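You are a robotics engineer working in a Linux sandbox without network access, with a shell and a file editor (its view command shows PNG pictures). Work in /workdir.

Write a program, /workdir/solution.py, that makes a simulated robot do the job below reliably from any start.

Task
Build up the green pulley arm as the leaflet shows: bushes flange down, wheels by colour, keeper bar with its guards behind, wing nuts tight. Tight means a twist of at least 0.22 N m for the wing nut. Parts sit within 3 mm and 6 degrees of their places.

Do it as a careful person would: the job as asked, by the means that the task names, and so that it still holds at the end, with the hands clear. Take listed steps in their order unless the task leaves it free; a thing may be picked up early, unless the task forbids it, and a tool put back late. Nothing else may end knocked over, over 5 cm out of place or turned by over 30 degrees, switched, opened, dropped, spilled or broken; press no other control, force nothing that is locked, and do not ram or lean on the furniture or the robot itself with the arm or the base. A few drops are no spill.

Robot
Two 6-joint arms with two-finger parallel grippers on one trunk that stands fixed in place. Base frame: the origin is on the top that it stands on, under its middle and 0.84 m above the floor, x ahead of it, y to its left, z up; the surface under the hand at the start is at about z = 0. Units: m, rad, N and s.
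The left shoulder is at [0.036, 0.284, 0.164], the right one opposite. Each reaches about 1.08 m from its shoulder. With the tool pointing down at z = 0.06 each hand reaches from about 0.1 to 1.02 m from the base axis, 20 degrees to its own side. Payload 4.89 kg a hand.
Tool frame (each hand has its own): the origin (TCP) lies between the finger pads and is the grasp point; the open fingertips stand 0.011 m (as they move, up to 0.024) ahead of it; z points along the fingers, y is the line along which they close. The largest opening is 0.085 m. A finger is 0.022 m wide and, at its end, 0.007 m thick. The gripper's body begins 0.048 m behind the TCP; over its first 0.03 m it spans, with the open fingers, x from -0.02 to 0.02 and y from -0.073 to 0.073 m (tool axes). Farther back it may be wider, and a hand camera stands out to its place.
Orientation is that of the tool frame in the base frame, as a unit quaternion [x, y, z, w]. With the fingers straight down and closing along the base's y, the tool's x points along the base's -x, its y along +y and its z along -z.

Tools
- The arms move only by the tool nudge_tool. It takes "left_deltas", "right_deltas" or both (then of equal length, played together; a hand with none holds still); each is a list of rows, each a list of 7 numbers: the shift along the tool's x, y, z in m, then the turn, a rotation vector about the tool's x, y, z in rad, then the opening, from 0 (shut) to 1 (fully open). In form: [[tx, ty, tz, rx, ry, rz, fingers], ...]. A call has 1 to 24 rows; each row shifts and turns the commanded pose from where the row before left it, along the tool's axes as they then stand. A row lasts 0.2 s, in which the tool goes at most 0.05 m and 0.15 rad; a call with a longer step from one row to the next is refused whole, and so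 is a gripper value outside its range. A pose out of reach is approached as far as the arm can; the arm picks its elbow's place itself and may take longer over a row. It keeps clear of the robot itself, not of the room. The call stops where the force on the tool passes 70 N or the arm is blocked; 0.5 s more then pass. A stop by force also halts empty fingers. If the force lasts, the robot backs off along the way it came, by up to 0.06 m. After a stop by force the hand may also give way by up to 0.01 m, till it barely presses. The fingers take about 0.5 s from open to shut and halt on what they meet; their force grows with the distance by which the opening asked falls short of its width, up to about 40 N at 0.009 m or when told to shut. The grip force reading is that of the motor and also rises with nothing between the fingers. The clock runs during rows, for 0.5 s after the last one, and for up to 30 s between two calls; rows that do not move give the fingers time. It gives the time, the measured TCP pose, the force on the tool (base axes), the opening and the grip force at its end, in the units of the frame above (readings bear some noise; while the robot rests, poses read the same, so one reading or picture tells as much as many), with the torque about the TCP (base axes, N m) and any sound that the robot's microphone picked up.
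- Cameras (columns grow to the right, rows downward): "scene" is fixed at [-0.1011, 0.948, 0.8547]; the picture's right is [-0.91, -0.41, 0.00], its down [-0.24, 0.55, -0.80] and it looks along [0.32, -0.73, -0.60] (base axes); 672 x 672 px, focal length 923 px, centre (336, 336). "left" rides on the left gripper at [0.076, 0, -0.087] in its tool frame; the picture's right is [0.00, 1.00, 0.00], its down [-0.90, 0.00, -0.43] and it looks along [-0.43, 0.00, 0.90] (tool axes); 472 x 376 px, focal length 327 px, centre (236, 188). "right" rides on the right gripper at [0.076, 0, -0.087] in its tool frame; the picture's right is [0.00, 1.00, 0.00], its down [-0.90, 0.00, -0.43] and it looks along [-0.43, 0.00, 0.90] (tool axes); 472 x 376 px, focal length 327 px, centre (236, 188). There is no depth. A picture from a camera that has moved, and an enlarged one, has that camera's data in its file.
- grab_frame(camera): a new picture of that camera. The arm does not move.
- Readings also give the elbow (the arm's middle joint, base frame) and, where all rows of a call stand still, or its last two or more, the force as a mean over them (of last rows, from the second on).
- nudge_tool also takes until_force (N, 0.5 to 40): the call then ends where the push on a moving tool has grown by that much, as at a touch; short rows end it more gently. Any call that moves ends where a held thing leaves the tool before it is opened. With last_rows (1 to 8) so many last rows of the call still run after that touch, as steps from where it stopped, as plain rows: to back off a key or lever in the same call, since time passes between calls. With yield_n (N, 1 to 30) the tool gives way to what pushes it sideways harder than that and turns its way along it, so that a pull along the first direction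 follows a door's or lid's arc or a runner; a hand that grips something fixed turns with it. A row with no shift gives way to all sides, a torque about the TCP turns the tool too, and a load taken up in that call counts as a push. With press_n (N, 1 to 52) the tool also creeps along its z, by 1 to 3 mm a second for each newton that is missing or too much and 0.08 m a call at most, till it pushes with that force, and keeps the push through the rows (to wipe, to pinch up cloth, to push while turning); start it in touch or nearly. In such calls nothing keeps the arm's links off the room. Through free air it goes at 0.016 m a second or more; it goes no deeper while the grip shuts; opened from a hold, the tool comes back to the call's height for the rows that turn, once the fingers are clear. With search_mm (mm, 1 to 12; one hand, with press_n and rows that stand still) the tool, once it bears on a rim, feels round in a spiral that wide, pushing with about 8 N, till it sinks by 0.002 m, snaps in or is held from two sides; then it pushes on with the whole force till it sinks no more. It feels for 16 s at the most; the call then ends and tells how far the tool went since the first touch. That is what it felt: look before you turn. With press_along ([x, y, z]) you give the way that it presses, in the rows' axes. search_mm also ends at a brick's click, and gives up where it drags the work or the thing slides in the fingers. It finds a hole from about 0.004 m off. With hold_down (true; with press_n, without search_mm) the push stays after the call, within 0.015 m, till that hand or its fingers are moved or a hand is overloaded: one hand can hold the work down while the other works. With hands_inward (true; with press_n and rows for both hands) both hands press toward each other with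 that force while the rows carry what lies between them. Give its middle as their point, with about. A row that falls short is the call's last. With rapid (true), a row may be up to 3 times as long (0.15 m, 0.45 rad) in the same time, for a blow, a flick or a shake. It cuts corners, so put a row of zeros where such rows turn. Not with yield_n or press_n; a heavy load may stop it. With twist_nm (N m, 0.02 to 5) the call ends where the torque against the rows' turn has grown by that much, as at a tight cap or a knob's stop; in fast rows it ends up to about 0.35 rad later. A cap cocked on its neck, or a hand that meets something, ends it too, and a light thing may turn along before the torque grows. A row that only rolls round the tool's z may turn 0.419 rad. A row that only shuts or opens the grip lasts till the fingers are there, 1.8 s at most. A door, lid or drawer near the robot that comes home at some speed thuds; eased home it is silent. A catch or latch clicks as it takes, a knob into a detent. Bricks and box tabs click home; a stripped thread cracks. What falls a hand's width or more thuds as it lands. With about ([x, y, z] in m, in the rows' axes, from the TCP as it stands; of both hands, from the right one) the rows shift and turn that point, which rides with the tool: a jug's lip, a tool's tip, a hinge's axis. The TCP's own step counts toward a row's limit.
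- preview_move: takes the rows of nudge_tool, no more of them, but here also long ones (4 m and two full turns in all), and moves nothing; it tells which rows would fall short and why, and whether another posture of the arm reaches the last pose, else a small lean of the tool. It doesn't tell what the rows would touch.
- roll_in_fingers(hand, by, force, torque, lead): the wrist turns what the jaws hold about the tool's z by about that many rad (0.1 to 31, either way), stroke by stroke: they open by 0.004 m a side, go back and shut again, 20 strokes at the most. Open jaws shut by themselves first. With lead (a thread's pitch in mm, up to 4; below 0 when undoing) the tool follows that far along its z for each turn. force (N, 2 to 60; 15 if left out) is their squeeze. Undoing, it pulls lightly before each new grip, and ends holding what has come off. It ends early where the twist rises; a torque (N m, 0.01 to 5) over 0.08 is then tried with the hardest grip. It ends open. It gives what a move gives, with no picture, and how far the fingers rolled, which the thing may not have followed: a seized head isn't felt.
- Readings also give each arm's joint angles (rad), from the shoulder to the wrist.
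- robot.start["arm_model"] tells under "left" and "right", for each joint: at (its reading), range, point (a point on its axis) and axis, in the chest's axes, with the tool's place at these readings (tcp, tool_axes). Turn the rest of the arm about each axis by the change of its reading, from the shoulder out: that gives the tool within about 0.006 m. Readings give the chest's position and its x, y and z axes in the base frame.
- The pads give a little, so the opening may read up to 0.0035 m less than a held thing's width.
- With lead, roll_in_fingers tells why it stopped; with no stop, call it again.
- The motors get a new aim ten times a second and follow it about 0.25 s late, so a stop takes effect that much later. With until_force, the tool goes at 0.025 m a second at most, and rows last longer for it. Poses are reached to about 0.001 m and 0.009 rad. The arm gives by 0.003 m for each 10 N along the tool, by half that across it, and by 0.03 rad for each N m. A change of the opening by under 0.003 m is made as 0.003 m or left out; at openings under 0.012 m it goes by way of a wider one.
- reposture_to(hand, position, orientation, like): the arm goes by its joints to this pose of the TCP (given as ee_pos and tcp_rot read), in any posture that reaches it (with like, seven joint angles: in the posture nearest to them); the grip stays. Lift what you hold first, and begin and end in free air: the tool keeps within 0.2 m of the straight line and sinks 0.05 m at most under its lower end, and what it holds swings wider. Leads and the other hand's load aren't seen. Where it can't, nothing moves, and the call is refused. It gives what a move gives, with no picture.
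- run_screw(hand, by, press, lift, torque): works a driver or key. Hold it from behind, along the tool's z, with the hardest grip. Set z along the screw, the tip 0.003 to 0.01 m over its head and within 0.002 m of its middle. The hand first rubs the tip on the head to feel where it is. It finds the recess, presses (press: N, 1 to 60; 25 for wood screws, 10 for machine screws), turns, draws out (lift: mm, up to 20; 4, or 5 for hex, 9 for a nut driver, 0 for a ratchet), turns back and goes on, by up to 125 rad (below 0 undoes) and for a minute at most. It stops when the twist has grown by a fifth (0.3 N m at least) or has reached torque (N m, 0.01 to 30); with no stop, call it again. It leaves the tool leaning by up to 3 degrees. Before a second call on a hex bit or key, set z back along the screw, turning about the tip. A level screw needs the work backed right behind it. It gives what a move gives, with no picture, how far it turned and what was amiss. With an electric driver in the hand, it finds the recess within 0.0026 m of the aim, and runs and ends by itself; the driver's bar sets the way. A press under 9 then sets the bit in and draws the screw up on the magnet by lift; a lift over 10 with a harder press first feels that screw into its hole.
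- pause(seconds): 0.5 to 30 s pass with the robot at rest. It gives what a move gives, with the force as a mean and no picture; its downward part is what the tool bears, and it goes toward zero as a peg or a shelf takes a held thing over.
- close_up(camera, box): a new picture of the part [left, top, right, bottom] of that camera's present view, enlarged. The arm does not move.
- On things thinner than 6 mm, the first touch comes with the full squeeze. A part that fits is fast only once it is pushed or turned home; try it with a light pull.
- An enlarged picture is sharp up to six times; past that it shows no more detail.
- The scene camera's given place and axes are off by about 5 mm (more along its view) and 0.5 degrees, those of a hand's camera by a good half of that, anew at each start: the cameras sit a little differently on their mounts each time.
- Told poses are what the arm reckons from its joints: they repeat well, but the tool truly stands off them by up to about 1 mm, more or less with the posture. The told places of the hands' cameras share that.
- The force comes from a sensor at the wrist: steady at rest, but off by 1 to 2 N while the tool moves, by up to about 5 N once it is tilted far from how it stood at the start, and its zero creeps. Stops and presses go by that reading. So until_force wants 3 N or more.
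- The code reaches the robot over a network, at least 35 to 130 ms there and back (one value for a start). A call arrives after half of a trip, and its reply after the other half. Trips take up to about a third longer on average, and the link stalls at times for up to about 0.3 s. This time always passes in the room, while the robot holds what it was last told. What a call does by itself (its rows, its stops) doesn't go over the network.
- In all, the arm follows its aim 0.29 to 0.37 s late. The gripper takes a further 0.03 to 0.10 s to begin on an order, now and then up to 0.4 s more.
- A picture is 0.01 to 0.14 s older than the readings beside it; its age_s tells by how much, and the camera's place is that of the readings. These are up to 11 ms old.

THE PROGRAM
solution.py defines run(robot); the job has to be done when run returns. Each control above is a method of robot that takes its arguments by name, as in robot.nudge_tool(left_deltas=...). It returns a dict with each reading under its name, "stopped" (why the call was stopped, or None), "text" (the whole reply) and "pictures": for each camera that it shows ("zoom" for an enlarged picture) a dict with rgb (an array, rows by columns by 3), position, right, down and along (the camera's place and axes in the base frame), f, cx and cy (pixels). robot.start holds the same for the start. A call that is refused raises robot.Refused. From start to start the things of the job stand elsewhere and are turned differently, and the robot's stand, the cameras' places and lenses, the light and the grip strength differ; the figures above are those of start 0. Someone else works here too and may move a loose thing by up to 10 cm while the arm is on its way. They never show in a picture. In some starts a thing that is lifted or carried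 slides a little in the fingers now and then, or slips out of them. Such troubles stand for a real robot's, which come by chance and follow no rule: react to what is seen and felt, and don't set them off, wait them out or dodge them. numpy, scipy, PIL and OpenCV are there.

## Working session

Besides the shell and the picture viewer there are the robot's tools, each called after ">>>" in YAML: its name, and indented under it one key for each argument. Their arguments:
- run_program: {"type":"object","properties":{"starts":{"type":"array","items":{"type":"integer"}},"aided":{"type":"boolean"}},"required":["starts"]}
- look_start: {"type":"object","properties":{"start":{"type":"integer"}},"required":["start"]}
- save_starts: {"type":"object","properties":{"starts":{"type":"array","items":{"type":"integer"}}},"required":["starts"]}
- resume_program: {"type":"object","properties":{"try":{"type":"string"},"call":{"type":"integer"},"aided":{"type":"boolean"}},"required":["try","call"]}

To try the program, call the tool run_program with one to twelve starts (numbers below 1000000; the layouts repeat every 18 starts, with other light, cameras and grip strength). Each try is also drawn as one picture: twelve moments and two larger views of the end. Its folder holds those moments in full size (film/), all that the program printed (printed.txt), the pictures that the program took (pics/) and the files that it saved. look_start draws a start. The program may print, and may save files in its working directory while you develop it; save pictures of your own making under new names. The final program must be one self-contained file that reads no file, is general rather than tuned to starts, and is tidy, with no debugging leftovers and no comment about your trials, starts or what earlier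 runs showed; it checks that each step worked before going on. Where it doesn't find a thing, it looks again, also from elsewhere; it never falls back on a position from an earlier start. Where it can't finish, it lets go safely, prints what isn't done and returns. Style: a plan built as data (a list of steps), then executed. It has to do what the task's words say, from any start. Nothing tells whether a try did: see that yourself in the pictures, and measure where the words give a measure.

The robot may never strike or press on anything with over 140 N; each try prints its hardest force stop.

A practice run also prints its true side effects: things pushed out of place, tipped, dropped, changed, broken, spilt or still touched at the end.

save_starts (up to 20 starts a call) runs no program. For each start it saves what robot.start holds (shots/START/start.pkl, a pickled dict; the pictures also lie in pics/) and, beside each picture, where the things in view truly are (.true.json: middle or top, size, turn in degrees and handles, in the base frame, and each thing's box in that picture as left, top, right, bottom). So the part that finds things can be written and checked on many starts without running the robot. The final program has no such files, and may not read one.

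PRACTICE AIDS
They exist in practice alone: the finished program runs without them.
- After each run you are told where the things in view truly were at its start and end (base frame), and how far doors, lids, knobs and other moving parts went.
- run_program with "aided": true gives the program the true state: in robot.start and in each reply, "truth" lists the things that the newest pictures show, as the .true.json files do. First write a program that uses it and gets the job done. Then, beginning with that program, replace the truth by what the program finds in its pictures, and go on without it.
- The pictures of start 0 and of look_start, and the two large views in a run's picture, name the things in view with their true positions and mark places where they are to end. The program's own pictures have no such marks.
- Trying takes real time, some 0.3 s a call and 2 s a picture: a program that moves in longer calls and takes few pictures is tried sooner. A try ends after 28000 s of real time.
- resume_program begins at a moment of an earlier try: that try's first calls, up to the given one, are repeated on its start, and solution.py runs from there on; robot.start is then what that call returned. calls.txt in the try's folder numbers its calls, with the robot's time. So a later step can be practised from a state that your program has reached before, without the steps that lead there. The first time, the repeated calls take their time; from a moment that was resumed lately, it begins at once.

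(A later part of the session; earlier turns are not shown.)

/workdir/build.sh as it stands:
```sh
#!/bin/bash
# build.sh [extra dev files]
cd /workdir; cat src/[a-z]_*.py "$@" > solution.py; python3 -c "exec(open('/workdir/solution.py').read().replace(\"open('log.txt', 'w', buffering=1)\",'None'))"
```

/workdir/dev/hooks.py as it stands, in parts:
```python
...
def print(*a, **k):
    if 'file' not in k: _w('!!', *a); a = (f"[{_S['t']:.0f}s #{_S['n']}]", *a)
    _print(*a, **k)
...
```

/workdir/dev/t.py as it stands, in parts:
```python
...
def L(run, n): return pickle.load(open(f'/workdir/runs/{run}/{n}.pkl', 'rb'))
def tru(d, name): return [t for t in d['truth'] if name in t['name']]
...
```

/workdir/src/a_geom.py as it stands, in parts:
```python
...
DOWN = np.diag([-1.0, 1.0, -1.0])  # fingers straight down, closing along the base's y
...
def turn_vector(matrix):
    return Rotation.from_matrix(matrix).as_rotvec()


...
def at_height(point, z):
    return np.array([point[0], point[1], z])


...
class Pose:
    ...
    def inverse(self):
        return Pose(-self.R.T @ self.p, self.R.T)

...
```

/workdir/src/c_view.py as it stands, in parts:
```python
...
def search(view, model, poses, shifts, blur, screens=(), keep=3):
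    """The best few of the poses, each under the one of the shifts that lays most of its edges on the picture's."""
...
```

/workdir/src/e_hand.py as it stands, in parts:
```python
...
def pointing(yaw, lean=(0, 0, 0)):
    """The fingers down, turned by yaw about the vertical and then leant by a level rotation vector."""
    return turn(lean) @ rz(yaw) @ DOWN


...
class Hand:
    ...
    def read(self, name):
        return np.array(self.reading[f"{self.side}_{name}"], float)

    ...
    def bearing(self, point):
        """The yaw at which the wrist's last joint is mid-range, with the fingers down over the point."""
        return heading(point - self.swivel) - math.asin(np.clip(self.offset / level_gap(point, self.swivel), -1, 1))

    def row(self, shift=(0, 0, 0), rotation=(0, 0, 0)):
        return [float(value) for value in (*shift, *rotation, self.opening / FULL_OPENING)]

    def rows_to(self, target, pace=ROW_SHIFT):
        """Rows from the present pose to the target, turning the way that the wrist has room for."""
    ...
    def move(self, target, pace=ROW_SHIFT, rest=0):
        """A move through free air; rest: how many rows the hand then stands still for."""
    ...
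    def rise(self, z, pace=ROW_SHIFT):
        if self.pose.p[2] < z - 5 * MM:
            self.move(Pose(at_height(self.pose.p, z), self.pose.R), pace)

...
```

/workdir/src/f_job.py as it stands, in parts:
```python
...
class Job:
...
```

```bash
cd /workdir; grep -n "STEP" runs/015_start0/log.txt | cut -c1-100 | head -24; grep -n "passed\|70 N\|blocked" runs/015_start*/log.txt | cut -c1-260; awk '/tight on stud 1/{f=1} /tight on stud 2/{f=0} f' runs/015_start0/log.txt | cut -c1-210 | sed 's/stopped in row//; s/(right hand)//'
```

```text
1:   0.0 #0 == STEP lift the hands clear
3:   5.7 #3 == STEP find the pulley arm
8:   9.3 #5 == STEP read the wheels' order from the leaflet
11:  15.4 #9 == STEP calibrate the camera
38:  41.6 #29 == STEP measure the pulley arm
43:  44.7 #31 == STEP fit the bush on stud 1
76:  88.2 #62 == STEP fit the bush on stud 2
104: 121.1 #87 == STEP fit the bush on stud 3
132: 155.1 #112 == STEP fit the bush on stud 4
160: 188.7 #137 == STEP fit the wheel on stud 1
201: 238.1 #175 == STEP fit the wheel on stud 2
239: 287.0 #210 == STEP fit the wheel on stud 3
281: 337.2 #248 == STEP fit the wheel on stud 4
322: 385.8 #286 == STEP fit the keeper bar
349: 421.7 #311 == STEP screw the wing nut tight on stud 1
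448: 583.1 #408 == STEP screw the wing nut tight on stud 2
566: 765.9 #523 == STEP screw the wing nut tight on stud 3
598: 818.3 #552 == STEP screw the wing nut tight on stud 3
632: 873.0 #583 == STEP screw the wing nut tight on stud 3
669: 932.6 #618 == STEP screw the wing nut tight on stud 3
703: 989.2 #649 == STEP screw the wing nut tight on stud 3
746:1055.6 #687 == STEP screw the wing nut tight on stud 3
runs/015_start0/log.txt:196: 234.8 #171 press_home/fit_part/g {'press_n': 50} p [232.9  94.   66.4] ln [-0.2  0.2] yw 0.1 j 0.99 F [0.3, -0.9, 3.8] Tz 0.02 w 27.2 stopped in row 6 (right hand): the force on the tool passed its limit at 12
runs/015_start0/log.txt:317: 382.5 #282 press_home/fit_part/g {'press_n': 50} p [ 232.9 -145.8   66.5] ln [-0.1  0.3] yw -0.3 j 0.58 F [1.3, 1.0, 1.1] Tz 0.03 w 26.5 stopped in row 8 (right hand): the force on the tool passed its limit at 71
runs/015_start1/log.txt:479: 612.0 #431 feel/stand_up/fetch {'until_force': 4} p [351.5 275.5  49.8] ln [62.5 -0.5] yw -89.7 j 2.71 F [-1.5, 0.0, -1.2] Tz -0.19 w 38.8 stopped in row 17 (right hand): the arm was blocked (forearm on something o
runs/015_start14/log.txt:500: 610.8 #446 feel/stand_up/fetch {'until_force': 4} p [349.3 325.   59.6] ln [62.5 -0.3] yw -89.9 j 2.75 F [-0.2, 0.9, -1.0] Tz 0.0 w 39.3 stopped in row 18 (right hand): the arm was blocked (forearm on something o
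runs/015_start4/log.txt:569: 791.6 #521 feel/stand_up/fetch {'until_force': 4} p [348.9 273.   41.7] ln [61.9  0.1] yw -89.9 j 2.70 F [0.2, -2.1, -0.6] Tz 0.06 w 38.9 stopped in row 18 (right hand): the arm was blocked (forearm on something o
 421.7 #311 == STEP screw the wing nut tight on stud 1
 424.6 #312 move/travel/overview  p [360.1  20.3 450. ] ln [ 0.  12.5] yw -0.2 j 0.65 F [1.3, 0.4, -0.6] Tz 0.02 w 85.3 
 424.6 #314   FIT recognise/survey NUT 0.72 [ 346.  -221.6    1.4] tilt 0.0 hd -0.0
 424.6 #315   FIT recognise/survey NUT 0.74 [ 346.1 -163.4    1.5] tilt 0.0 hd -0.0
 424.6 #316   FIT recognise/survey NUT 0.69 [431.5 -73.1   1.5] tilt 0.0 hd -0.3
 424.6 #317   FIT recognise/survey NUT 0.70 [431.5 -15.    1.8] tilt 0.0 hd -0.3
 429.0 #318 move/travel/find_part  p [470.5 -15.4 124.9] ln [-0.1  0.3] yw -0.0 j 0.54 F [1.0, 0.7, 0.2] Tz 0.02 w 34.0 
 429.0 #319   FIT recognise/find_part NUT 0.70 [431.5 -14.7   2.9] tilt 0.0 hd -0.4
 429.0 #319   YAW 0
 430.4 #320 move/travel/take  p [431.7 -14.7 125. ] ln [ 0.1 -0.2] yw 0.0 j 0.58 F [1.2, 0.6, 0.0] Tz 0.0 w 34.0 
 432.0 #321 move/take/fetch  p [431.7 -14.4  74.7] ln [-0.1  0.1] yw -0.5 j 0.59 F [0.9, 0.3, -0.2] Tz 0.01 w 34.0 
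 432.0 #322   FIT take/fetch NUT 0.84 [431.6 -14.8   3.3] tilt 0.0 hd 0.1
 433.3 #323 move/take/fetch  p [431.4 -14.8  58.3] ln [-0.1  0.1] yw -0.5 j 0.59 F [1.2, 0.3, 0.4] Tz 0.02 w 34.0 
 435.6 #324 feel/take/fetch {'until_force': 5} p [431.7 -14.4  30.5] ln [-0.1  0.1] yw -0.5 j 0.59 F [1.2, 0.3, -0.1] Tz 0.01 w 34.0 
 436.8 #325 set_jaws/take/fetch  p [431.7 -14.4  30.4] ln [0.  0.1] yw -0.5 j 0.59 F [1.1, 0.3, 0.0] Tz 0.02 w 16.7 
 438.0 #326 move/take/fetch  p [431.1 -14.9  50. ] ln [-0.1  0.2] yw -0.5 j 0.59 F [1.2, 0.5, -0.4] Tz 0.01 w 16.7 
 439.2 #327 move/rise/travel  p [431.3 -14.8 125.3] ln [0.  0.1] yw -0.5 j 0.59 F [0.8, 0.2, -0.6] Tz 0.01 w 16.7 
 441.4 #328 move/travel/hold_over  p [271.5  92.9 124.4] ln [0.1 0.1] yw 0.0 j 0.94 F [1.2, 0.7, -0.2] Tz 0.02 w 16.7 
 441.4 #329   FIT measure_stud/hold_over STUD_END 0.82 [231.7  93.6  62. ] tilt 0.0 hd 0.0
 441.4 #330   FIT measure_held/g NUT 0.86 [270.7  93.5  97.8] tilt 1.2 hd 0.4
 441.4 #330   HELD [ 0.8  0.6 26.6] [-1.  -0.3]
 447.2 #331 move/hold_over/start_thread  p [237.8  94.2 124.4] ln [-0.3  0.5] yw 170.2 j -1.99 F [1.2, 0.4, -0.3] Tz 0.01 w 16.7 
 449.0 #332 move/hold_over/start_thread  p [230.9  93.9 124.1] ln [-0.4  0.5] yw -154.1 j -2.60 F [1.4, 0.4, -0.1] Tz 0.02 w 16.7 
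 450.2 #333 move/align/hold_over  p [231.4  93.9  97.5] ln [-0.   1.2] yw -153.7 j -2.61 F [1.1, 0.5, 0.0] Tz 0.03 w 16.7 
 451.3 #334 move/align/hold_over  p [231.4  93.8  93.7] ln [-0.   1.2] yw -153.7 j -2.61 F [0.9, 0.2, -0.1] Tz 0.02 w 16.7 
 452.5 #335 move/align/hold_over  p [231.4  93.8  91.6] ln [-0.   1.2] yw -153.7 j -2.61 F [1.0, 0.1, 0.0] Tz 0.04 w 16.7 
 454.5 #336 feel/start_thread/fit_nut {'until_force': 4} p [231.2  93.9  87.3] ln [-0.2  1.3] yw -153.7 j -2.61 F [0.7, 0.4, 0.3] Tz 0.01 w 16.7  7 : the force on the tool changed by a
 460.0 #337 start_thread/fit_nut/g {'press_n': 5} p [231.3  94.   86.4] ln [-0.  -1.5] yw 13.9 j 0.77 F [0.8, 2.3, 4.9] Tz 0.05 w 16.7 
 462.0 #338 start_thread/fit_nut/g {'press_n': 5} p [231.4  93.9  86.2] ln [-1.1 -1.1] yw -34.6 j 1.61 F [3.0, 3.7, 4.2] Tz 0.05 w 16.7 
 464.3 #339 feel/start_thread/fit_nut {'until_force': 8} p [230.7  93.2  86.4] ln [-1.1 -1. ] yw -34.6 j 1.61 F [0.2, -0.1, -0.8] Tz 0.04 w 16.7  9 : the force on the tool changed by a
 465.5 #340 set_jaws/start_thread/fit_nut  p [230.7  93.2  86.4] ln [-1.1 -1. ] yw -34.6 j 1.61 F [0.8, 0.4, 0.2] Tz 0.02 w 49.6 
 471.1 #341 move/align/screw_down  p [231.3  93.2  86.3] ln [-0.2 -0.2] yw 138.5 j -1.42 F [0.7, 0.3, 0.1] Tz 0.02 w 49.6 
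 472.2 #342 move/align/screw_down  p [231.3  93.2  86.1] ln [-0.2 -0.2] yw 145.4 j -1.54 F [0.9, 0.4, 0.7] Tz 0.02 w 50.0 
 473.4 #343 move/align/screw_down  p [231.5  93.4  85. ] ln [-0.2 -0.2] yw 145.4 j -1.54 F [1.0, 0.6, 0.3] Tz 0.03 w 49.6 
 474.6 #344 move/align/screw_down  p [232.1  93.5  81.8] ln [0.4 0. ] yw 145.4 j -1.54 F [0.7, 0.4, 0.5] Tz 0.01 w 49.6 
 475.7 #345 move/align/screw_down  p [231.4  93.3  81.7] ln [0.2 0.5] yw 145.4 j -1.54 F [0.8, 0.7, 0.3] Tz 0.01 w 49.6 
 476.9 #346 move/align/screw_down  p [232.4  93.8  81.7] ln [-0.2 -0.2] yw 145.4 j -1.54 F [1.2, 0.3, 0.0] Tz 0.01 w 49.6 
 478.0 #347 mean_twist/screw_down/fit_nut  p [232.3  93.8  81.7] ln [-0.2 -0.2] yw 145.4 j -1.54 F [1.2, 0.6, 0.2] Tz 0.01 w 49.6 
 479.4 #348 set_jaws/screw_down/fit_nut  p [231.9  93.4  81.6] ln [-0.1 -0.1] yw 145.4 j -1.54 F [-0.2, -1.6, 0.3] Tz 0.02 w 16.7 
 482.1 #349 screw_down/fit_nut/g {'twist_nm': 0.12} p [231.   94.9  80.9] ln [-0.1 -0.1] yw -34.4 j 1.60 F [-2.5, 1.9, 0.6] Tz 0.05 w 16.7 
 484.9 #350 screw_down/fit_nut/g  p [231.5  93.5  80.9] ln [-0.3 -0.5] yw 145.4 j -1.54 F [1.1, 0.5, 0.4] Tz 0.03 w 50.7 
 486.3 #351 set_jaws/screw_down/fit_nut  p [231.8  93.7  81.7] ln [-0.3 -0.5] yw 145.4 j -1.54 F [0.9, 0.0, 0.7] Tz 0.03 w 16.7 
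 488.8 #352 screw_down/fit_nut/g {'twist_nm': 0.12} p [231.5  94.1  80.8] ln [-0.3 -0.3] yw -34.1 j 1.60 F [0.9, 0.0, 0.5] Tz 0.02 w 16.7 
 491.6 #353 screw_down/fit_nut/g  p [231.7  94.3  81.5] ln [-0.2 -0.3] yw 145.9 j -1.55 F [1.0, 0.6, -0.1] Tz 0.02 w 49.6 
 492.8 #354 set_jaws/screw_down/fit_nut  p [231.5  94.2  81.6] ln [-0.3 -0.2] yw 145.9 j -1.55 F [0.4, 0.1, 0.3] Tz 0.02 w 16.7 
 495.1 #355 screw_down/fit_nut/g {'twist_nm': 0.12} p [231.9  94.   80.9] ln [-0.4 -0.2] yw -34.3 j 1.60 F [0.8, 0.1, 0.1] Tz 0.05 w 16.7 
 497.9 #356 screw_down/fit_nut/g  p [231.6  93.8  81.2] ln [-0.3 -0.5] yw 145.7 j -1.54 F [1.1, 0.8, 0.1] Tz 0.02 w 49.6 
 499.0 #357 set_jaws/screw_down/fit_nut  p [231.7  93.9  81.3] ln [-0.4 -0.5] yw 145.8 j -1.54 F [1.1, 1.4, 0.6] Tz 0.03 w 16.7 
 502.7 #358 screw_down/fit_nut/g {'twist_nm': 0.12} p [231.5  94.1  80.7] ln [-0.3 -0.2] yw -34.4 j 1.60 F [1.6, 0.8, -2.9] Tz 0.02 w 16.7 
 506.6 #359 screw_down/fit_nut/g  p [231.5  94.   81.7] ln [-0.1 -0.1] yw 145.4 j -1.54 F [1.3, 0.4, 0.0] Tz 0.01 w 49.6 
 507.7 #360 set_jaws/screw_down/fit_nut  p [231.5  94.   81.4] ln [-0.1 -0.1] yw 145.4 j -1.54 F [0.8, 0.3, 0.3] Tz 0.02 w 16.7 
 510.5 #361 screw_down/fit_nut/g {'twist_nm': 0.12} p [231.5  94.   80.6] ln [-0.5 -0.3] yw -34.4 j 1.60 F [1.1, 0.7, 0.3] Tz 0.05 w 16.7 
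 513.2 #362 screw_down/fit_nut/g  p [231.4  93.8  80.9] ln [-0.2 -0.4] yw 146.0 j -1.54 F [1.4, 0.8, 0.0] Tz 0.03 w 49.6 
 514.6 #363 set_jaws/screw_down/fit_nut  p [231.3  93.9  81.1] ln [-0.2 -0.4] yw 146.0 j -1.54 F [1.4, 1.2, 0.6] Tz 0.02 w 16.7 
 519.1 #364 screw_down/fit_nut/g {'twist_nm': 0.12} p [231.2  94.   80.5] ln [-0.3 -0.3] yw -34.2 j 1.60 F [1.4, 1.0, -2.3] Tz 0.0 w 16.7 
 522.7 #365 screw_down/fit_nut/g  p [231.7  93.8  81.3] ln [-0.1 -0.4] yw 145.6 j -1.54 F [0.8, 0.1, -0.1] Tz 0.0 w 49.6 
 524.1 #366 set_jaws/screw_down/fit_nut  p [231.6  93.8  81.3] ln [-0.1 -0.4] yw 145.6 j -1.54 F [0.7, 0.4, 0.3] Tz 0.02 w 16.7 
 527.3 #367 screw_down/fit_nut/g {'twist_nm': 0.12} p [231.3  94.   80.8] ln [-0.4 -0.2] yw -34.1 j 1.60 F [-1.2, -0.1, -0.1] Tz 0.07 w 16.7 
 530.0 #368 screw_down/fit_nut/g  p [232.2  93.9  81.5] ln [-0.1 -0.2] yw 146.0 j -1.55 F [0.9, 0.6, -0.1] Tz 0.02 w 49.6 
 531.4 #369 set_jaws/screw_down/fit_nut  p [232.1  93.8  81.7] ln [-0.1 -0.2] yw 146.0 j -1.55 F [0.2, 0.1, 0.6] Tz 0.02 w 16.7 
 534.1 #370 screw_down/fit_nut/g {'twist_nm': 0.12} p [231.9  94.   81. ] ln [-0.4 -0.1] yw -34.2 j 1.60 F [1.1, 0.7, 0.1] Tz 0.06 w 16.7 
 536.9 #371 screw_down/fit_nut/g  p [232.3  93.9  81.5] ln [-0.1 -0.2] yw 145.3 j -1.54 F [1.2, 0.5, -0.7] Tz 0.01 w 49.6 
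 538.3 #372 set_jaws/screw_down/fit_nut  p [232.2  93.8  81.5] ln [-0.1 -0.2] yw 145.3 j -1.54 F [0.6, 0.2, 0.0] Tz 0.0 w 16.7 
 541.4 #373 screw_down/fit_nut/g {'twist_nm': 0.12} p [231.4  94.4  80.8] ln [-0.5 -0.3] yw -34.2 j 1.60 F [0.2, -0.1, -0.3] Tz 0.05 w 16.7 
 544.2 #374 screw_down/fit_nut/g  p [231.6  94.   81.2] ln [-0.2 -0.3] yw 145.9 j -1.54 F [1.2, 0.6, -0.4] Tz 0.01 w 49.6 
 545.4 #375 set_jaws/screw_down/fit_nut  p [231.6  94.   81.3] ln [-0.3 -0.3] yw 145.9 j -1.54 F [0.6, 0.8, 0.1] Tz 0.01 w 16.7 
 547.0 #376 screw_down/fit_nut/g {'twist_nm': 0.12} p [231.4  94.   81. ] ln [-0.2 -0.5] yw 64.1 j -0.12 F [1.4, 1.2, 0.3] Tz 0.02 w 15.6  6 : the torque grew by the amount asked; the 
 548.5 #377 wind_tight/screw_down/fit_nut  p [231.5  94.1  81. ] ln [-0.4 -0.2] yw 56.8 j 0.01 F [1.0, 0.5, 0.1] Tz 0.12 w 15.6 
 549.6 #378 mean_twist/wind_tight/screw_down  p [231.5  94.1  81. ] ln [-0.5 -0.4] yw 56.6 j 0.01 F [1.5, 0.4, 0.1] Tz 0.08 w 15.6 
 550.7 #379 mean_twist/wind_tight/screw_down  p [231.5  94.1  81. ] ln [-0.5 -0.4] yw 56.6 j 0.01 F [1.1, 0.2, 0.1] Tz 0.07 w 15.6 
 552.0 #380 wind_tight/screw_down/fit_nut  p [231.6  94.1  81. ] ln [-0.4 -0.2] yw 45.5 j 0.21 F [0.9, 0.6, -0.3] Tz 0.27 w 15.6 
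 553.1 #381 mean_twist/wind_tight/screw_down  p [231.6  94.1  81. ] ln [-0.4 -0.2] yw 45.3 j 0.21 F [1.1, 1.3, -0.4] Tz 0.19 w 16.0 
 554.3 #382 mean_twist/wind_tight/screw_down  p [231.6  94.1  81. ] ln [-0.4 -0.2] yw 45.2 j 0.21 F [0.4, 0.0, 0.8] Tz 0.09 w 16.0 
 555.6 #383 wind_tight/screw_down/fit_nut  p [231.6  94.1  80.9] ln [-0.5 -0. ] yw 34.4 j 0.40 F [1.3, 0.0, 0.0] Tz 0.41 w 16.0 
 556.7 #384 mean_twist/wind_tight/screw_down  p [231.6  94.1  80.9] ln [-0.5 -0. ] yw 34.1 j 0.41 F [1.2, 0.3, -0.4] Tz 0.27 w 16.0 
 557.9 #385 mean_twist/wind_tight/screw_down  p [231.6  94.1  80.9] ln [-0.5 -0. ] yw 34.0 j 0.41 F [1.2, 0.0, -0.2] Tz 0.22 w 16.0 
 559.2 #386 wind_tight/screw_down/fit_nut  p [231.6  94.1  80.9] ln [-0.3 -0.2] yw 23.2 j 0.60 F [1.9, 1.2, -0.3] Tz 0.62 w 16.0 
 560.3 #387 mean_twist/wind_tight/screw_down  p [231.6  94.1  80.9] ln [-0.3 -0.2] yw 23.0 j 0.60 F [0.1, -1.2, 2.1] Tz 0.31 w 16.0 
 561.4 #388 mean_twist/wind_tight/screw_down  p [231.6  94.1  80.9] ln [-0.3 -0.2] yw 22.8 j 0.60 F [0.4, -1.3, 1.3] Tz 0.3 w 16.0 
 562.8 #389 wind_tight/screw_down/fit_nut  p [231.6  94.1  80.9] ln [-0.3 -0. ] yw 14.7 j 0.74 F [1.0, -0.7, 0.2] Tz 0.79 w 16.3 
 563.9 #390 mean_twist/wind_tight/screw_down  p [231.5  94.1  80.9] ln [-0.3 -0.2] yw 14.1 j 0.75 F [0.1, -1.3, 0.7] Tz 0.49 w 16.3 
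 565.0 #391 mean_twist/wind_tight/screw_down  p [231.5  94.1  80.9] ln [-0.3 -0.2] yw 14.0 j 0.76 F [-0.1, -1.8, 2.1] Tz 0.4 w 16.3 
 566.1 #392 mean_twist/wind_tight/screw_down  p [231.5  94.1  80.9] ln [-0.3 -0.2] yw 14.0 j 0.76 F [0.7, -0.3, 0.8] Tz 0.41 w 16.3 
 567.2 #393 mean_twist/wind_tight/screw_down  p [231.5  94.1  80.9] ln [-0.3 -0. ] yw 13.9 j 0.76 F [-0.3, -1.8, 2.0] Tz 0.33 w 16.3 
 568.3 #394 mean_twist/wind_tight/screw_down  p [231.5  94.1  80.9] ln [-0.3 -0. ] yw 13.9 j 0.76 F [1.0, 0.0, -0.3] Tz 0.35 w 16.3 
 569.4 #395 mean_twist/wind_tight/screw_down  p [231.5  94.1  80.9] ln [-0.3 -0. ] yw 13.9 j 0.76 F [1.6, 1.3, -0.2] Tz 0.31 w 16.0 
 570.5 #396 mean_twist/wind_tight/screw_down  p [231.5  94.1  80.9] ln [-0.3 -0. ] yw 13.9 j 0.76 F [-0.3, -1.4, 2.0] Tz 0.25 w 16.0 
 571.8 #397 wind_tight/screw_down/fit_nut  p [231.3  93.9  80.9] ln [-0.3 -0.1] yw 7.3 j 0.87 F [1.2, 0.5, 0.0] Tz 0.86 w 16.3 
 572.9 #398 mean_twist/wind_tight/screw_down  p [231.2  93.9  80.9] ln [-0.4 -0.3] yw 6.9 j 0.88 F [0.5, -0.2, 0.4] Tz 0.61 w 16.3 
 574.0 #399 mean_twist/wind_tight/screw_down  p [231.3  93.9  80.9] ln [-0.3 -0.2] yw 6.8 j 0.88 F [0.0, -1.3, 2.1] Tz 0.5 w 16.3 
 575.1 #400 mean_twist/wind_tight/screw_down  p [231.3  93.9  80.9] ln [-0.3 -0.2] yw 6.7 j 0.89 F [0.2, -1.2, 2.3] Tz 0.46 w 16.3 
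 576.2 #401 mean_twist/wind_tight/screw_down  p [231.3  93.9  80.9] ln [-0.3 -0.2] yw 6.7 j 0.89 F [0.6, -0.8, 0.4] Tz 0.47 w 16.3 
 577.3 #402 mean_twist/wind_tight/screw_down  p [231.2  93.9  80.9] ln [-0.3 -0.2] yw 6.7 j 0.89 F [1.7, 1.0, 0.2] Tz 0.44 w 16.3 
 578.4 #403 mean_twist/wind_tight/screw_down  p [231.2  93.9  80.9] ln [-0.3 -0.1] yw 6.7 j 0.89 F [0.3, -0.9, 0.8] Tz 0.41 w 16.3 
 579.5 #404 mean_twist/wind_tight/screw_down  p [231.2  93.9  80.8] ln [-0.3 -0.2] yw 6.7 j 0.89 F [0.2, -1.4, 2.3] Tz 0.36 w 16.3 
 580.7 #405 set_jaws/screw_down/fit_nut  p [231.3  93.9  80.8] ln [-0.3 -0.2] yw 6.1 j 0.90 F [1.0, 0.4, -0.1] Tz 0.02 w 50.0 
 581.7 #406 move/rise/screw_down  p [231.3  93.8 125.5] ln [-0.2 -0.2] yw 6.1 j 0.90 F [1.2, 0.5, -0.3] Tz 0.02 w 50.3 
 583.1 #407 move/travel/seen_on_stud  p [272.2  93.8 124.7] ln [-0.5 -0.1] yw -0.1 j 0.94 F [0.9, 0.6, -0.1] Tz 0.02 w 50.3 
 583.1 #408   FIT seen_on_stud/fit_nut NUT 0.75 [231.1  94.   54.9] tilt 0.9 hd 34.4
```

```bash
cd /workdir && cat > dev/lg.py <<'E'
import sys,re,glob
# lg.py run_start pattern [n0 n1]  : compact log lines
def lines(run):
    a,b=run.split('_'); return open(f'/workdir/runs/{a}_start{b}/log.txt').read().split('\n')
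def short(l):
    l=re.sub(r'stopped in row\s*(\d+) \((right|left) hand\): ',r'S\1:',l).replace('the force on the tool changed by a','force').replace('the torque grew by the amount asked; the','twist')
    l=re.sub(r'(\w+)/(\w+)/\w+',r'\1/\2',l); l=re.sub(r'\s+',' ',l).replace("'until_force': ",'uf').replace("'press_n': ",'pn').replace('[ ','[').replace(' ]',']').replace(', ',' ')
    return l[:190]
if __name__=='__main__':
  for run in sys.argv[1].split(','):
    n0,n1=(int(sys.argv[3]),int(sys.argv[4])) if len(sys.argv)>3 else (0,99999)
    print('--',run)
    for l in lines(run):
        m=re.search(r'#(\d+)',l)
        if m and n0<=int(m.group(1))<=n1 and re.search(sys.argv[2],l): print(short(l))
E
python3 - <<'E'
import sys,re; sys.path.insert(0,'/workdir/dev')
from lg import *
for s in (0,1,4,11,14):
    print('--',s); out=''
    for l in lines(f'015_{s}'):
        m=re.search(r'p \[\s*(\S+)\s+(\S+)\s+(\S+)\s*\].*yw (\S+) j (\S+) F \[(\S+), (\S+), (\S+)\] Tz (\S+) w (\S+)',l)
        if 'STEP' in l and out: print(out); out=''
        if not m: continue
        if 'press_home' in l and ('press_n' in l or 'until' in l): out+=f" [z{m[3]} F{m[8]}{' STOP'+l.split('limit')[-1] if 'limit' in l else ''}]"
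        if 'slide_on' in l and "'until_force': 8" in l: out+=f" slid z{m[3]}"
        if 'torque grew' in l: out+=f" TW y{m[4]} T{m[9]}"
        if re.search(r'#\d+ wind_tight',l): out+=f" |{float(m[4]):.0f}:{m[9]}"
E
```

```text
-- 0
 slid z54.4
 slid z54.
 slid z53.7
 slid z54.7
 slid z60.8 [z79.2 F1.2] [z74.8 F21.3] [z66.4 F3.8 STOP at 12]
 slid z49.8 [z67.7 F1.0] [z66.8 F21.8]
 slid z59.4 [z76.8 F1.0] [z74.5 F23.2] [z66.3 F50.6]
 slid z62.7 [z81.5 F0.9] [z78.9 F23.1] [z66.5 F1.1 STOP at 71]
 slid z68.5
 TW y64.1 T0.02 |57:0.12 |46:0.27 |34:0.41 |23:0.62 |15:0.79 |7:0.86
 TW y56.6 T-0.25 |49:0.39 |37:0.23 |25:0.13 |14:-0.02 |3:0.44 |-8:0.67 |-12:0.71 |-22:0.83 |-27:0.9 |-32:0.73
-- 1
 slid z54.1
 slid z90.3
 slid z54.8
 slid z55.
 slid z48.5 [z66.4 F0.9] [z66.2 F23.9]
 slid z48.7 [z66.5 F0.9] [z66.6 F25.2]
 slid z63.1 [z80.3 F0.0] [z72.6 F19.7] [z66.4 F48.3]
 slid z48.8 [z66.6 F0.4] [z65.9 F25.6]
 slid z67.9
 TW y55.8 T-0.13 |45:0.28 |34:0.44 |23:0.69 |18:0.78 |12:0.74
 TW y80.0 T-0.25 |70:0.36 |59:0.21 |47:0.14 |35:-0.05 |24:0.34 |13:0.55 |9:0.71 |4:0.77 |-1:0.7 |-6:0.78
-- 4
 slid z54.4
 slid z54.3
 slid z54.
 slid z55.1
 slid z63. [z80.9 F1.3] [z78. F23.7] [z66.1 F48.9]
 slid z48.7 [z66.4 F0.7] [z66.1 F26.5]
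 slid z63.2 [z80.4 F1.4] [z73.4 F19.6] [z66. F48.3]
 slid z47.6 [z66.3 F0.4] [z66.1 F25.5]
 slid z68.6
 TW y73.5 T-0.05 |63:0.09 |52:0.21 |40:0.39 |29:0.6 |18:0.78 |13:0.83
 TW y51.4 T-0.21 |46:0.02 |35:0.29 |25:0.77 |20:0.82
 TW y39.4 T-0.27 |31:-0.05 |21:0.61 |11:0.69 |5:0.82 |0:0.77 |-4:0.83
-- 11
 slid z54.1
 slid z54.4
 slid z54.
 slid z54.8
 slid z48.2 [z66.5 F0.5] [z66.7 F25.2]
 slid z62.5 [z79.5 F-0.2] [z66.4 F16.8]
 slid z63.3 [z80.8 F0.9] [z76.3 F24.9] [z69.1 F-0.8]
 slid z63.5 [z80.9 F0.2] [z73.4 F20.6] [z66.2 F54.6]
 slid z68.4
 TW y54.8 T-0.03 |44:0.06 |32:0.17 |21:0.27 |10:0.52 |3:0.66 |-2:0.73 |-12:0.81 |-17:0.58 |-22:0.42 |-27:0.53 |-33:0.49 |-38:0.6 |-43:0.61
-- 14
 slid z54.8
 slid z54.4
 slid z54.2
 slid z54.
 slid z61.5 [z79. F0.7] [z75.2 F22.8] [z66.2 F55.3]
 slid z62.9 [z81. F0.3] [z73.6 F21.5] [z65.6 F52.0]
 slid z63.7 [z79.2 F-0.5] [z67.2 F16.3] [z66.2 F50.7]
 slid z48. [z66.5 F0.3] [z66.4 F24.8]
 slid z68.4
```

```bash
cd /workdir && python3 dev/lg.py 015_8 . 144 148;  python3 dev/lg.py 015_14 . 268 275; python3 dev/lg.py 015_14 . 358 371; python3 dev/lg.py 015_1,015_4 stand_up; grep -h -o "sound.*\|thud.*\|crack.*" runs/015_start*/log.txt | sort | uniq -c
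```

```text
-- 015_8
 169.6 #144 FIT recognise/find_part BUSH 0.80 [297.7 240. 3.7] tilt 0.0 hd 0.2
 169.6 #144 YAW 0
 170.6 #145 move/travel p [300.5 239.6 125.1] ln [0.6 -0.] yw 0.0 j 1.03 F [0.7 -0.4 -0.5] Tz 0.01 w 30.4 
 171.5 #146 move/take p [300.5 239.6 122.8] ln [0.5 0.1] yw -0.0 j 1.03 F [0.3 -0.2 -0.4] Tz 0.0 w 30.4 
 172.4 #147 move/take p [300.5 239.6 122.9] ln [0.5 0.1] yw -0.0 j 1.03 F [0.4 -0.4 -0.3] Tz 0.01 w 30.4 
 173.3 #148 move/take p [300.5 239.6 122.9] ln [0.5 0.1] yw -0.0 j 1.03 F [0.4 -0.3 -0.5] Tz 0.0 w 30.4 
 173.3 #148 !! fit the bush on stud 4: the right hand did not get through: out of reach
 173.3 #148 == STEP fit the bush on stud 4
-- 015_14
 328.1 #268 move/travel p [429.9 252.5 125.1] ln [-0.2 0.3] yw -0.5 j 0.90 F [0.0 -0.1 -0.6] Tz 0.0 w 68.0 
 329.6 #269 move/take p [429.6 252.7 74.8] ln [0.3 0.2] yw 0.1 j 0.89 F [-0.4 -0.8 -0.6] Tz 0.01 w 68.0 
 329.6 #270 FIT take/fetch WHEEL 0.85 [429.8 252.1 3.3] tilt 0.0 hd -0.7
 330.8 #271 move/take p [430.1 251.2 53.5] ln [0.1 -0.2] yw 0.1 j 0.89 F [-0.1 -0.8 -0.4] Tz 0.0 w 68.0 
 332.9 #272 feel/take {uf5} p [429.2 252.1 25.4] ln [0. -0.2] yw 0.1 j 0.89 F [-0.4 -0.5 -0.7] Tz 0.0 w 68.0 
 334.1 #273 set_jaws/take p [429.6 252.5 27.9] ln [0. -0.1] yw 0.1 j 0.89 F [-0.6 -0.4 3.8] Tz -0.01 w 0.0 
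 334.1 #273 !! fit the wheel on stud 4: the fingers did not close on the wheel
 335.6 #274 set_jaws/let_go/<module> p [429.7 252.5 28.3] ln [-0.1 -0.1] yw 0.1 j 0.89 F [-0.6 -0.6 0.7] Tz 0.01 w 16.0 
 336.9 #275 move/rise p [429.4 251.9 122.1] ln [-0.1 -0.1] yw 0.1 j 0.89 F [0.1 -0.5 -1.1] Tz -0.02 w 16.0 
 336.9 #275 == STEP fit the wheel on stud 4
-- 015_14
 445.1 #358 set_jaws/take p [433.5 79.8 30.7] ln [-0.2 0.1] yw 0.1 j 0.71 F [-0.3 -0.4 0.5] Tz 0.0 w 16.8 
 446.2 #359 move/take p [433.4 79.5 50.7] ln [-0.2 0.1] yw 0.1 j 0.71 F [-0.7 -0.3 -0.4] Tz -0.03 w 16.8 
 447.3 #360 move/rise p [433.4 79.4 125.] ln [-0.2 0.1] yw 0.1 j 0.71 F [-0.8 0.1 -1.1] Tz -0.02 w 16.8 
 449.3 #361 move/travel p [271.2 194. 125.4] ln [0.2 0.1] yw 0.1 j 1.03 F [-0.6 -0.6 -0.6] Tz -0.01 w 16.8 
 449.3 #362 FIT measure_stud/hold_over STUD_END 0.86 [231.6 194.2 62.] tilt 0.0 hd 0.0
 449.3 #363 FIT measure_held/g NUT 0.83 [270.6 195. 99.3] tilt 1.2 hd 0.4
 449.3 #363 HELD [0.5 0.9 26.1] [-0.9 -0.4]
 455.1 #364 move/hold_over p [239.7 195. 125.9] ln [-0. 0.7] yw 169.0 j -1.88 F [-0.3 -0.8 -0.9] Tz -0.02 w 16.8 
 456.7 #365 move/hold_over p [234.6 194.8 125.5] ln [-0.4 0.8] yw -162.1 j -2.37 F [-0.1 -0.4 -0.8] Tz -0.02 w 16.8 
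 457.6 #366 move/align p [234.6 194.8 125.5] ln [-0.4 0.8] yw -162.2 j -2.37 F [-0.1 -0.5 -0.5] Tz -0.02 w 16.8 
 458.5 #367 move/align p [234.6 194.8 125.5] ln [-0.4 0.8] yw -162.2 j -2.37 F [-0.2 -0.8 -0.6] Tz 0.0 w 16.8 
 459.4 #368 move/align p [234.6 194.8 125.5] ln [-0.4 0.8] yw -162.2 j -2.37 F [-0.3 -0.8 -0.7] Tz -0.01 w 16.8 
 459.4 #368 !! screw the wing nut tight on stud 1: the right hand did not get through: out of reach
 464.8 #369 move/travel p [405.5 96.6 124.1] ln [-0.1 0.3] yw 28.5 j 0.27 F [-0.2 -0.3 -0.3] Tz -0.02 w 16.8 
 466.3 #370 move/travel p [433.6 79.6 123.6] ln [0.1 0.5] yw 0.3 j 0.70 F [-0.1 0.1 -0.4] Tz -0.01 w 16.8 
 471.8 #371 feel/let_go/<module> {uf5} p [433.3 79.8 63.9] ln [0.1 0.3] yw 0.5 j 0.70 F [-1.3 -0.8 -0.3] Tz 0.0 w 16.8 
-- 015_1
 584.4 #417 move/travel p [337.5 -128.6 125.6] ln [-5.1 -5.4] yw -122.8 j 2.69 F [0.1 -0.3 -0.2] Tz 0.01 w 45.1 
 585.8 #418 move/align p [335.4 -127.5 59.] ln [-4.7 -5.9] yw -122.1 j 2.68 F [-0.2 0.2 0.4] Tz 0.01 w 45.1 
 586.9 #419 move/align p [335.5 -127.9 55.7] ln [-5.1 -6.2] yw -122.8 j 2.70 F [0.0 0.4 0.1] Tz 0.03 w 45.1 
 588.0 #420 move/align p [336.4 -126.8 53.8] ln [-5.1 -5.4] yw -122.1 j 2.68 F [-0.4 0.0 0.3] Tz 0.03 w 45.1 
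 589.2 #421 move/align p [334.5 -127. 53.5] ln [-5.2 -6.1] yw -122.6 j 2.70 F [-0.1 0.4 0.1] Tz 0.01 w 45.1 
 590.3 #422 move/align p [335.6 -127.7 53.7] ln [-4.9 -5.7] yw -122.6 j 2.69 F [-0.2 0.2 0.1] Tz 0.02 w 45.1 
 594.6 #423 feel/stand_up {uf4} p [335.1 -128.6 29.2] ln [-4.8 -5.6] yw -122.6 j 2.69 F [-0.2 0.8 0.5] Tz -0.01 w 45.1 S18:forces much as
 595.5 #424 move/stand_up p [335.6 -127.8 30.1] ln [-4.9 -5.7] yw -122.6 j 2.69 F [-0.3 0.1 0.1] Tz 0.0 w 45.1 
 597.2 #425 set_jaws/stand_up p [335.6 -127.8 30.4] ln [-4.9 -5.7] yw -122.6 j 2.69 F [-1.0 0.0 2.5] Tz 0.02 w 38.8 
 598.4 #426 move/stand_up p [335.1 -128.3 50.1] ln [-4.9 -5.7] yw -122.6 j 2.69 F [-0.1 0.2 -0.8] Tz 0.0 w 38.8 
 603.1 #428 move/travel p [348.5 288.6 124.4] ln [0. -0.] yw -89.8 j 2.58 F [-0.3 0.1 -0.5] Tz 0.0 w 38.8 
 606.5 #429 move/stand_up p [348.1 272.8 99.4] ln [61.8 0.] yw -90.3 j 2.71 F [-1.2 0.4 -1.4] Tz -0.16 w 38.8 
 607.8 #430 move/stand_up p [348.7 273. 58.8] ln [62.1 -0.1] yw -90.0 j 2.71 F [-1.3 0.1 -1.1] Tz -0.16 w 38.8 
 612.0 #431 feel/stand_up {uf4} p [351.5 275.5 49.8] ln [62.5 -0.5] yw -89.7 j 2.71 F [-1.5 0.0 -1.2] Tz -0.19 w 38.8 S17:the arm was blocked (forearm on something o
 613.2 #432 set_jaws/stand_up p [351.6 275.8 50.2] ln [62.7 -0.7] yw -89.8 j 2.71 F [-1.7 0.0 -1.1] Tz -0.22 w 49.3 
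 614.7 #433 move/stand_up p [350.6 275.3 88.1] ln [62.5 -0.5] yw -89.7 j 2.71 F [-1.4 -0.2 -1.7] Tz -0.21 w 49.3 
 615.6 #434 move/rise p [350.8 275.1 125.4] ln [62.5 -0.5] yw -89.7 j 2.71 F [-1.3 0.4 -1.7] Tz -0.18 w 49.3 
-- 015_4
 765.4 #507 move/travel p [338.1 -162.2 124.6] ln [-7.1 -2.4] yw -144.4 j 2.99 F [-0.8 0.1 -0.4] Tz 0.03 w 45.3 
 766.8 #508 move/align p [336.9 -161. 56.9] ln [-7. -2.2] yw -144.4 j 3.00 F [-1.1 1.4 -0.1] Tz 0.04 w 45.3 
 768.0 #509 move/align p [337.1 -159.9 54.] ln [-7. -2.2] yw -144.4 j 3.00 F [-0.9 0.5 0.1] Tz 0.02 w 45.3 
 769.2 #510 move/align p [338.1 -160.1 51.2] ln [-7. -2.2] yw -144.9 j 3.00 F [-1.0 0.4 0.8] Tz 0.02 w 45.3 
 770.4 #511 move/align p [336.3 -160.7 51.1] ln [-7.5 -2.1] yw -144.3 j 3.00 F [-1.3 0.7 0.2] Tz 0.04 w 45.3 
 771.6 #512 move/align p [337.8 -160.1 52.1] ln [-7. -2.4] yw -144.4 j 3.00 F [-0.7 0.4 -0.6] Tz 0.02 w 45.3 
 775.7 #513 feel/stand_up {uf4} p [337.9 -159.4 29.1] ln [-7. -2.4] yw -144.4 j 3.00 F [-0.4 0.1 -0.5] Tz 0.02 w 45.3 S17:forces much as
 776.9 #514 move/stand_up p [337.7 -159.2 29.9] ln [-7. -2.4] yw -144.4 j 3.00 F [-0.8 0.6 -1.2] Tz 0.02 w 45.3 
 778.1 #515 set_jaws/stand_up p [338.2 -159.3 30.7] ln [-6.9 -2.6] yw -144.7 j 3.00 F [-1.0 0.6 1.9] Tz 0.01 w 38.9 
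 779.4 #516 move/stand_up p [338.2 -159.5 50.6] ln [-6.8 -2.5] yw -144.7 j 3.00 F [-1.0 1.1 -0.8] Tz 0.03 w 38.9 
 783.3 #518 move/travel p [348.4 289.3 123.9] ln [-0.1 -0.1] yw -90.3 j 2.59 F [-0.4 -0.2 -0.7] Tz 0.0 w 38.9 
 786.1 #519 move/stand_up p [349.5 272.3 99.5] ln [61.8 0.1] yw -90.1 j 2.70 F [0.3 -1.7 -1.2] Tz 0.07 w 38.9 
 787.4 #520 move/stand_up p [349.2 272.5 59.8] ln [61.8 -0.] yw -90.0 j 2.70 F [0.2 -1.4 -0.6] Tz 0.06 w 38.9 
 791.6 #521 feel/stand_up {uf4} p [348.9 273. 41.7] ln [61.9 0.1] yw -89.9 j 2.70 F [0.2 -2.1 -0.6] Tz 0.06 w 38.9 S18:the arm was blocked (forearm on something o
 792.8 #522 set_jaws/stand_up p [348.8 273. 41.8] ln [61.9 0.1] yw -89.9 j 2.70 F [0.4 -2.1 -0.4] Tz 0.09 w 49.2 
 794.4 #523 move/stand_up p [348.4 272.9 81.4] ln [61.9 0.1] yw -89.9 j 2.70 F [-0.8 -1.6 -0.7] Tz -0.07 w 49.2 
 796.3 #524 move/rise p [348.5 273.4 126.6] ln [61.9 0.1] yw -89.9 j 2.70 F [0.2 -2.3 -1.0] Tz 0.04 w 49.2 
```

```bash
cd /workdir && grep -n "'until_force': 8} p \[.*90.3" runs/015_start1/log.txt | cut -c1-60; python3 dev/lg.py 015_1 . 76 88 | cut -c1-170; python3 dev/lg.py 015_14 "FIT.*WHEEL" 262 290; python3 - <<'E'
exec(open('/workdir/dev/t.py').read())
d=L('012_start2','leaf')
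for t in d['truth']:
    if not any(k in t['name'] for k in('bush','wheel','nut')): print({k:v for k,v in t.items() if k!='box'})
print(tru(d,'nut')[:1])
E
cat > dev/x2.py <<'E'
def run(robot):
    job=Job(robot); h,o=job.hand,job.other
    o.rise(0.55); h.rise(0.42)
    def prev(p,yaw):
        t=Pose(np.array(p),pointing(h.bearing(np.array(p))+yaw))
        rows=h.rows_to(Pose(at_height(t.p,0.2),t.R),0.1)
        # merge to few long rows
        a=h.pose; mid=Pose(at_height(t.p,0.2),pointing(h.bearing(t.p)+yaw/2)); up=Pose(at_height(t.p,0.2),t.R)
        rows=[h.row((x.inverse()@y).p,turn_vector((x.inverse()@y).R)) for x,y in((a,mid),(mid,up),(up,t))]
        return robot.preview_move(right_deltas=rows)['text']
    h.move(Pose(np.array([0.36,-0.05,0.25]),DOWN))
    first=True
    for park in ((0.45,0.55,0.55),(0.42,0.29,0.7),(0.38,0.14,0.72)):
        o.rise(0.55); o.move(Pose(np.array(park),DOWN)); print('PARK',park,o.read('joint angles'))
        for p in((0.298,0.24,0.03),(0.232,0.1925,0.082),(0.232,0.1925,0.045),(0.21,0.21,0.082),(0.348,0.34,0.03),(0.27,0.3,0.03),(0.182,0.0925,0.05),(0.16,0.01,0.05),(0.182,-0.1475,0.05),(0.21,-0.2,0.05)):
            out=[]
            for yaw in(-2.6,-1.6,-1,0,1,1.6,2.6):
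                t=prev(p,yaw); bad='short' in t and 'no row' not in t.lower()
                if first or (bad and len(seen)<4 and t[:60] not in seen):
                    if first: seen=set(); first=False
                    seen.add(t[:60]); print(p,yaw,t[:420])
                out.append('X' if bad else '.')
            print(p,''.join(out))
E
./build.sh dev/x2.py
```

```text
97: 104.1 #83 feel/slide_on/fit_part {'until_force': 8} p [2
-- 015_1
 94.7 #76 move/hold_over p [232.8 63.1 125.2] ln [0.5 0.5] yw -0.3 j 0.96 F [0.1 0.3 -0.6] Tz -0.01 w 13.6 
 95.8 #77 move/align p [231.3 63. 101.8] ln [0.7 0.3] yw 0.2 j 0.96 F [0.0 -0.1 -0.1] Tz 0.01 w 13.6 
 96.9 #78 move/align p [232.1 62.4 99.7] ln [0.7 0.3] yw 0.2 j 0.95 F [-0.1 0.1 -0.1] Tz 0.0 w 13.6 
 98.0 #79 move/align p [232.3 62.6 97.3] ln [0.3 -0.1] yw -0.3 j 0.97 F [-0.2 0.2 -0.2] Tz 0.0 w 13.6 
 99.2 #80 move/align p [232.3 62.4 96.2] ln [0.3 0.7] yw -0.3 j 0.96 F [-0.2 -0.1 0.1] Tz 0.0 w 13.6 
 100.3 #81 move/align p [231.4 63.1 97.3] ln [0.7 0.3] yw 0.2 j 0.96 F [-0.3 0.1 -0.1] Tz 0.01 w 13.6 
 102.8 #82 feel/slide_on {uf5} p [232.6 63.3 90.4] ln [0.7 0.3] yw 0.2 j 0.95 F [0.1 -0.2 0.4] Tz 0.02 w 13.6 S8:forces much as 
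 104.1 #83 feel/slide_on {uf8} p [232.5 63.3 90.3] ln [0.6 0.2] yw 0.2 j 0.96 F [-0.1 0.0 -0.1] Tz 0.0 w 13.6 S3:forces much as 
 105.2 #84 set_jaws/slide_on p [232.5 63.4 90.3] ln [0.6 0.2] yw 0.2 j 0.96 F [-0.5 0.0 0.1] Tz 0.0 w 30.4 
 106.2 #85 move/rise p [231.5 63.5 124.8] ln [0.6 0.2] yw 0.2 j 0.96 F [0.0 0.2 -0.6] Tz 0.0 w 30.4 
 107.5 #86 move/travel p [273.2 62.4 125.2] ln [-0.2 -0.] yw 0.2 j 0.90 F [-0.6 0.1 0.0] Tz 0.02 w 30.4 
 107.5 #87 FIT seen_on_stud/fit_part BUSH 0.78 [232.8 62.5 24.2] tilt 0.2 hd 0.2
 107.5 #87 == STEP fit the bush on stud 3
 109.8 #88 move/travel p [474.3 139.7 125.6] ln [-0. -0.2] yw -0.2 j 0.74 F [-0.3 0.0 -0.2] Tz 0.02 w 30.4 
-- 015_14
 324.5 #265 FIT seen_on_stud/fit_part WHEEL 0.77 [231.8 35.3 27.6] tilt 0.4 hd 0.3
 327.1 #267 FIT recognise/find_part WHEEL 0.96 [429.7 252.1 3.8] tilt 0.0 hd -0.3
 329.6 #270 FIT take/fetch WHEEL 0.85 [429.8 252.1 3.3] tilt 0.0 hd -0.7
 339.6 #277 FIT seen_on_stud/fit_part WHEEL 0.15 [231.3 -44.9 27.1] tilt 0.2 hd -0.1
 342.4 #280 FIT recognise/survey WHEEL 0.92 [418.4 348. 1.8] tilt 0.0 hd 0.8
 346.1 #282 FIT recognise/find_part WHEEL 0.97 [417.7 347.9 3.6] tilt 0.0 hd 1.4
 350.2 #285 FIT take/fetch WHEEL 0.88 [418. 347.7 3.4] tilt 0.0 hd 1.1
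{'name': 'green pulley arm', 'centre': [0.232, 0.055, 0.043], 'size': [0.365, 0.084, 0.085], 'yaw': -90.0, 'tilt': 0, 'foot_top_z': [0.0, 0.085]}
{'name': 'black keeper bar', 'centre': [0.356, 0.055, 0.018], 'size': [0.276, 0.048, 0.022], 'yaw': -90.0, 'tilt': 0, 'foot_top_z': [0.007, 0.029]}
{'name': 'bag sealer arm', 'centre': [0.48, -0.408, 0.159], 'handles': [[0.48, -0.326, 0.24]], 'moves': 'turns', 'axis': [-1.0, 0.0, 0.0], 'pivot': [0.48, -0.585, 0.085], 'now': -0.0, 'shut_open': [0.0, 24.0]}
{'name': 'pulley arm leaflet', 'centre': [0.606, -0.025, 0.133], 'size': [0.42, 0.193, 0.265], 'yaw': -90.0, 'tilt': 0, 'foot_top_z': [0.0, 0.265]}
[{'name': 'wing nut', 'centre': [0.433, 0.025, 0.015], 'size': [0.039, 0.017, 0.021], 'yaw': 180.0, 'tilt': 0, 'foot_top_z': [0.004, 0.025]}]
```

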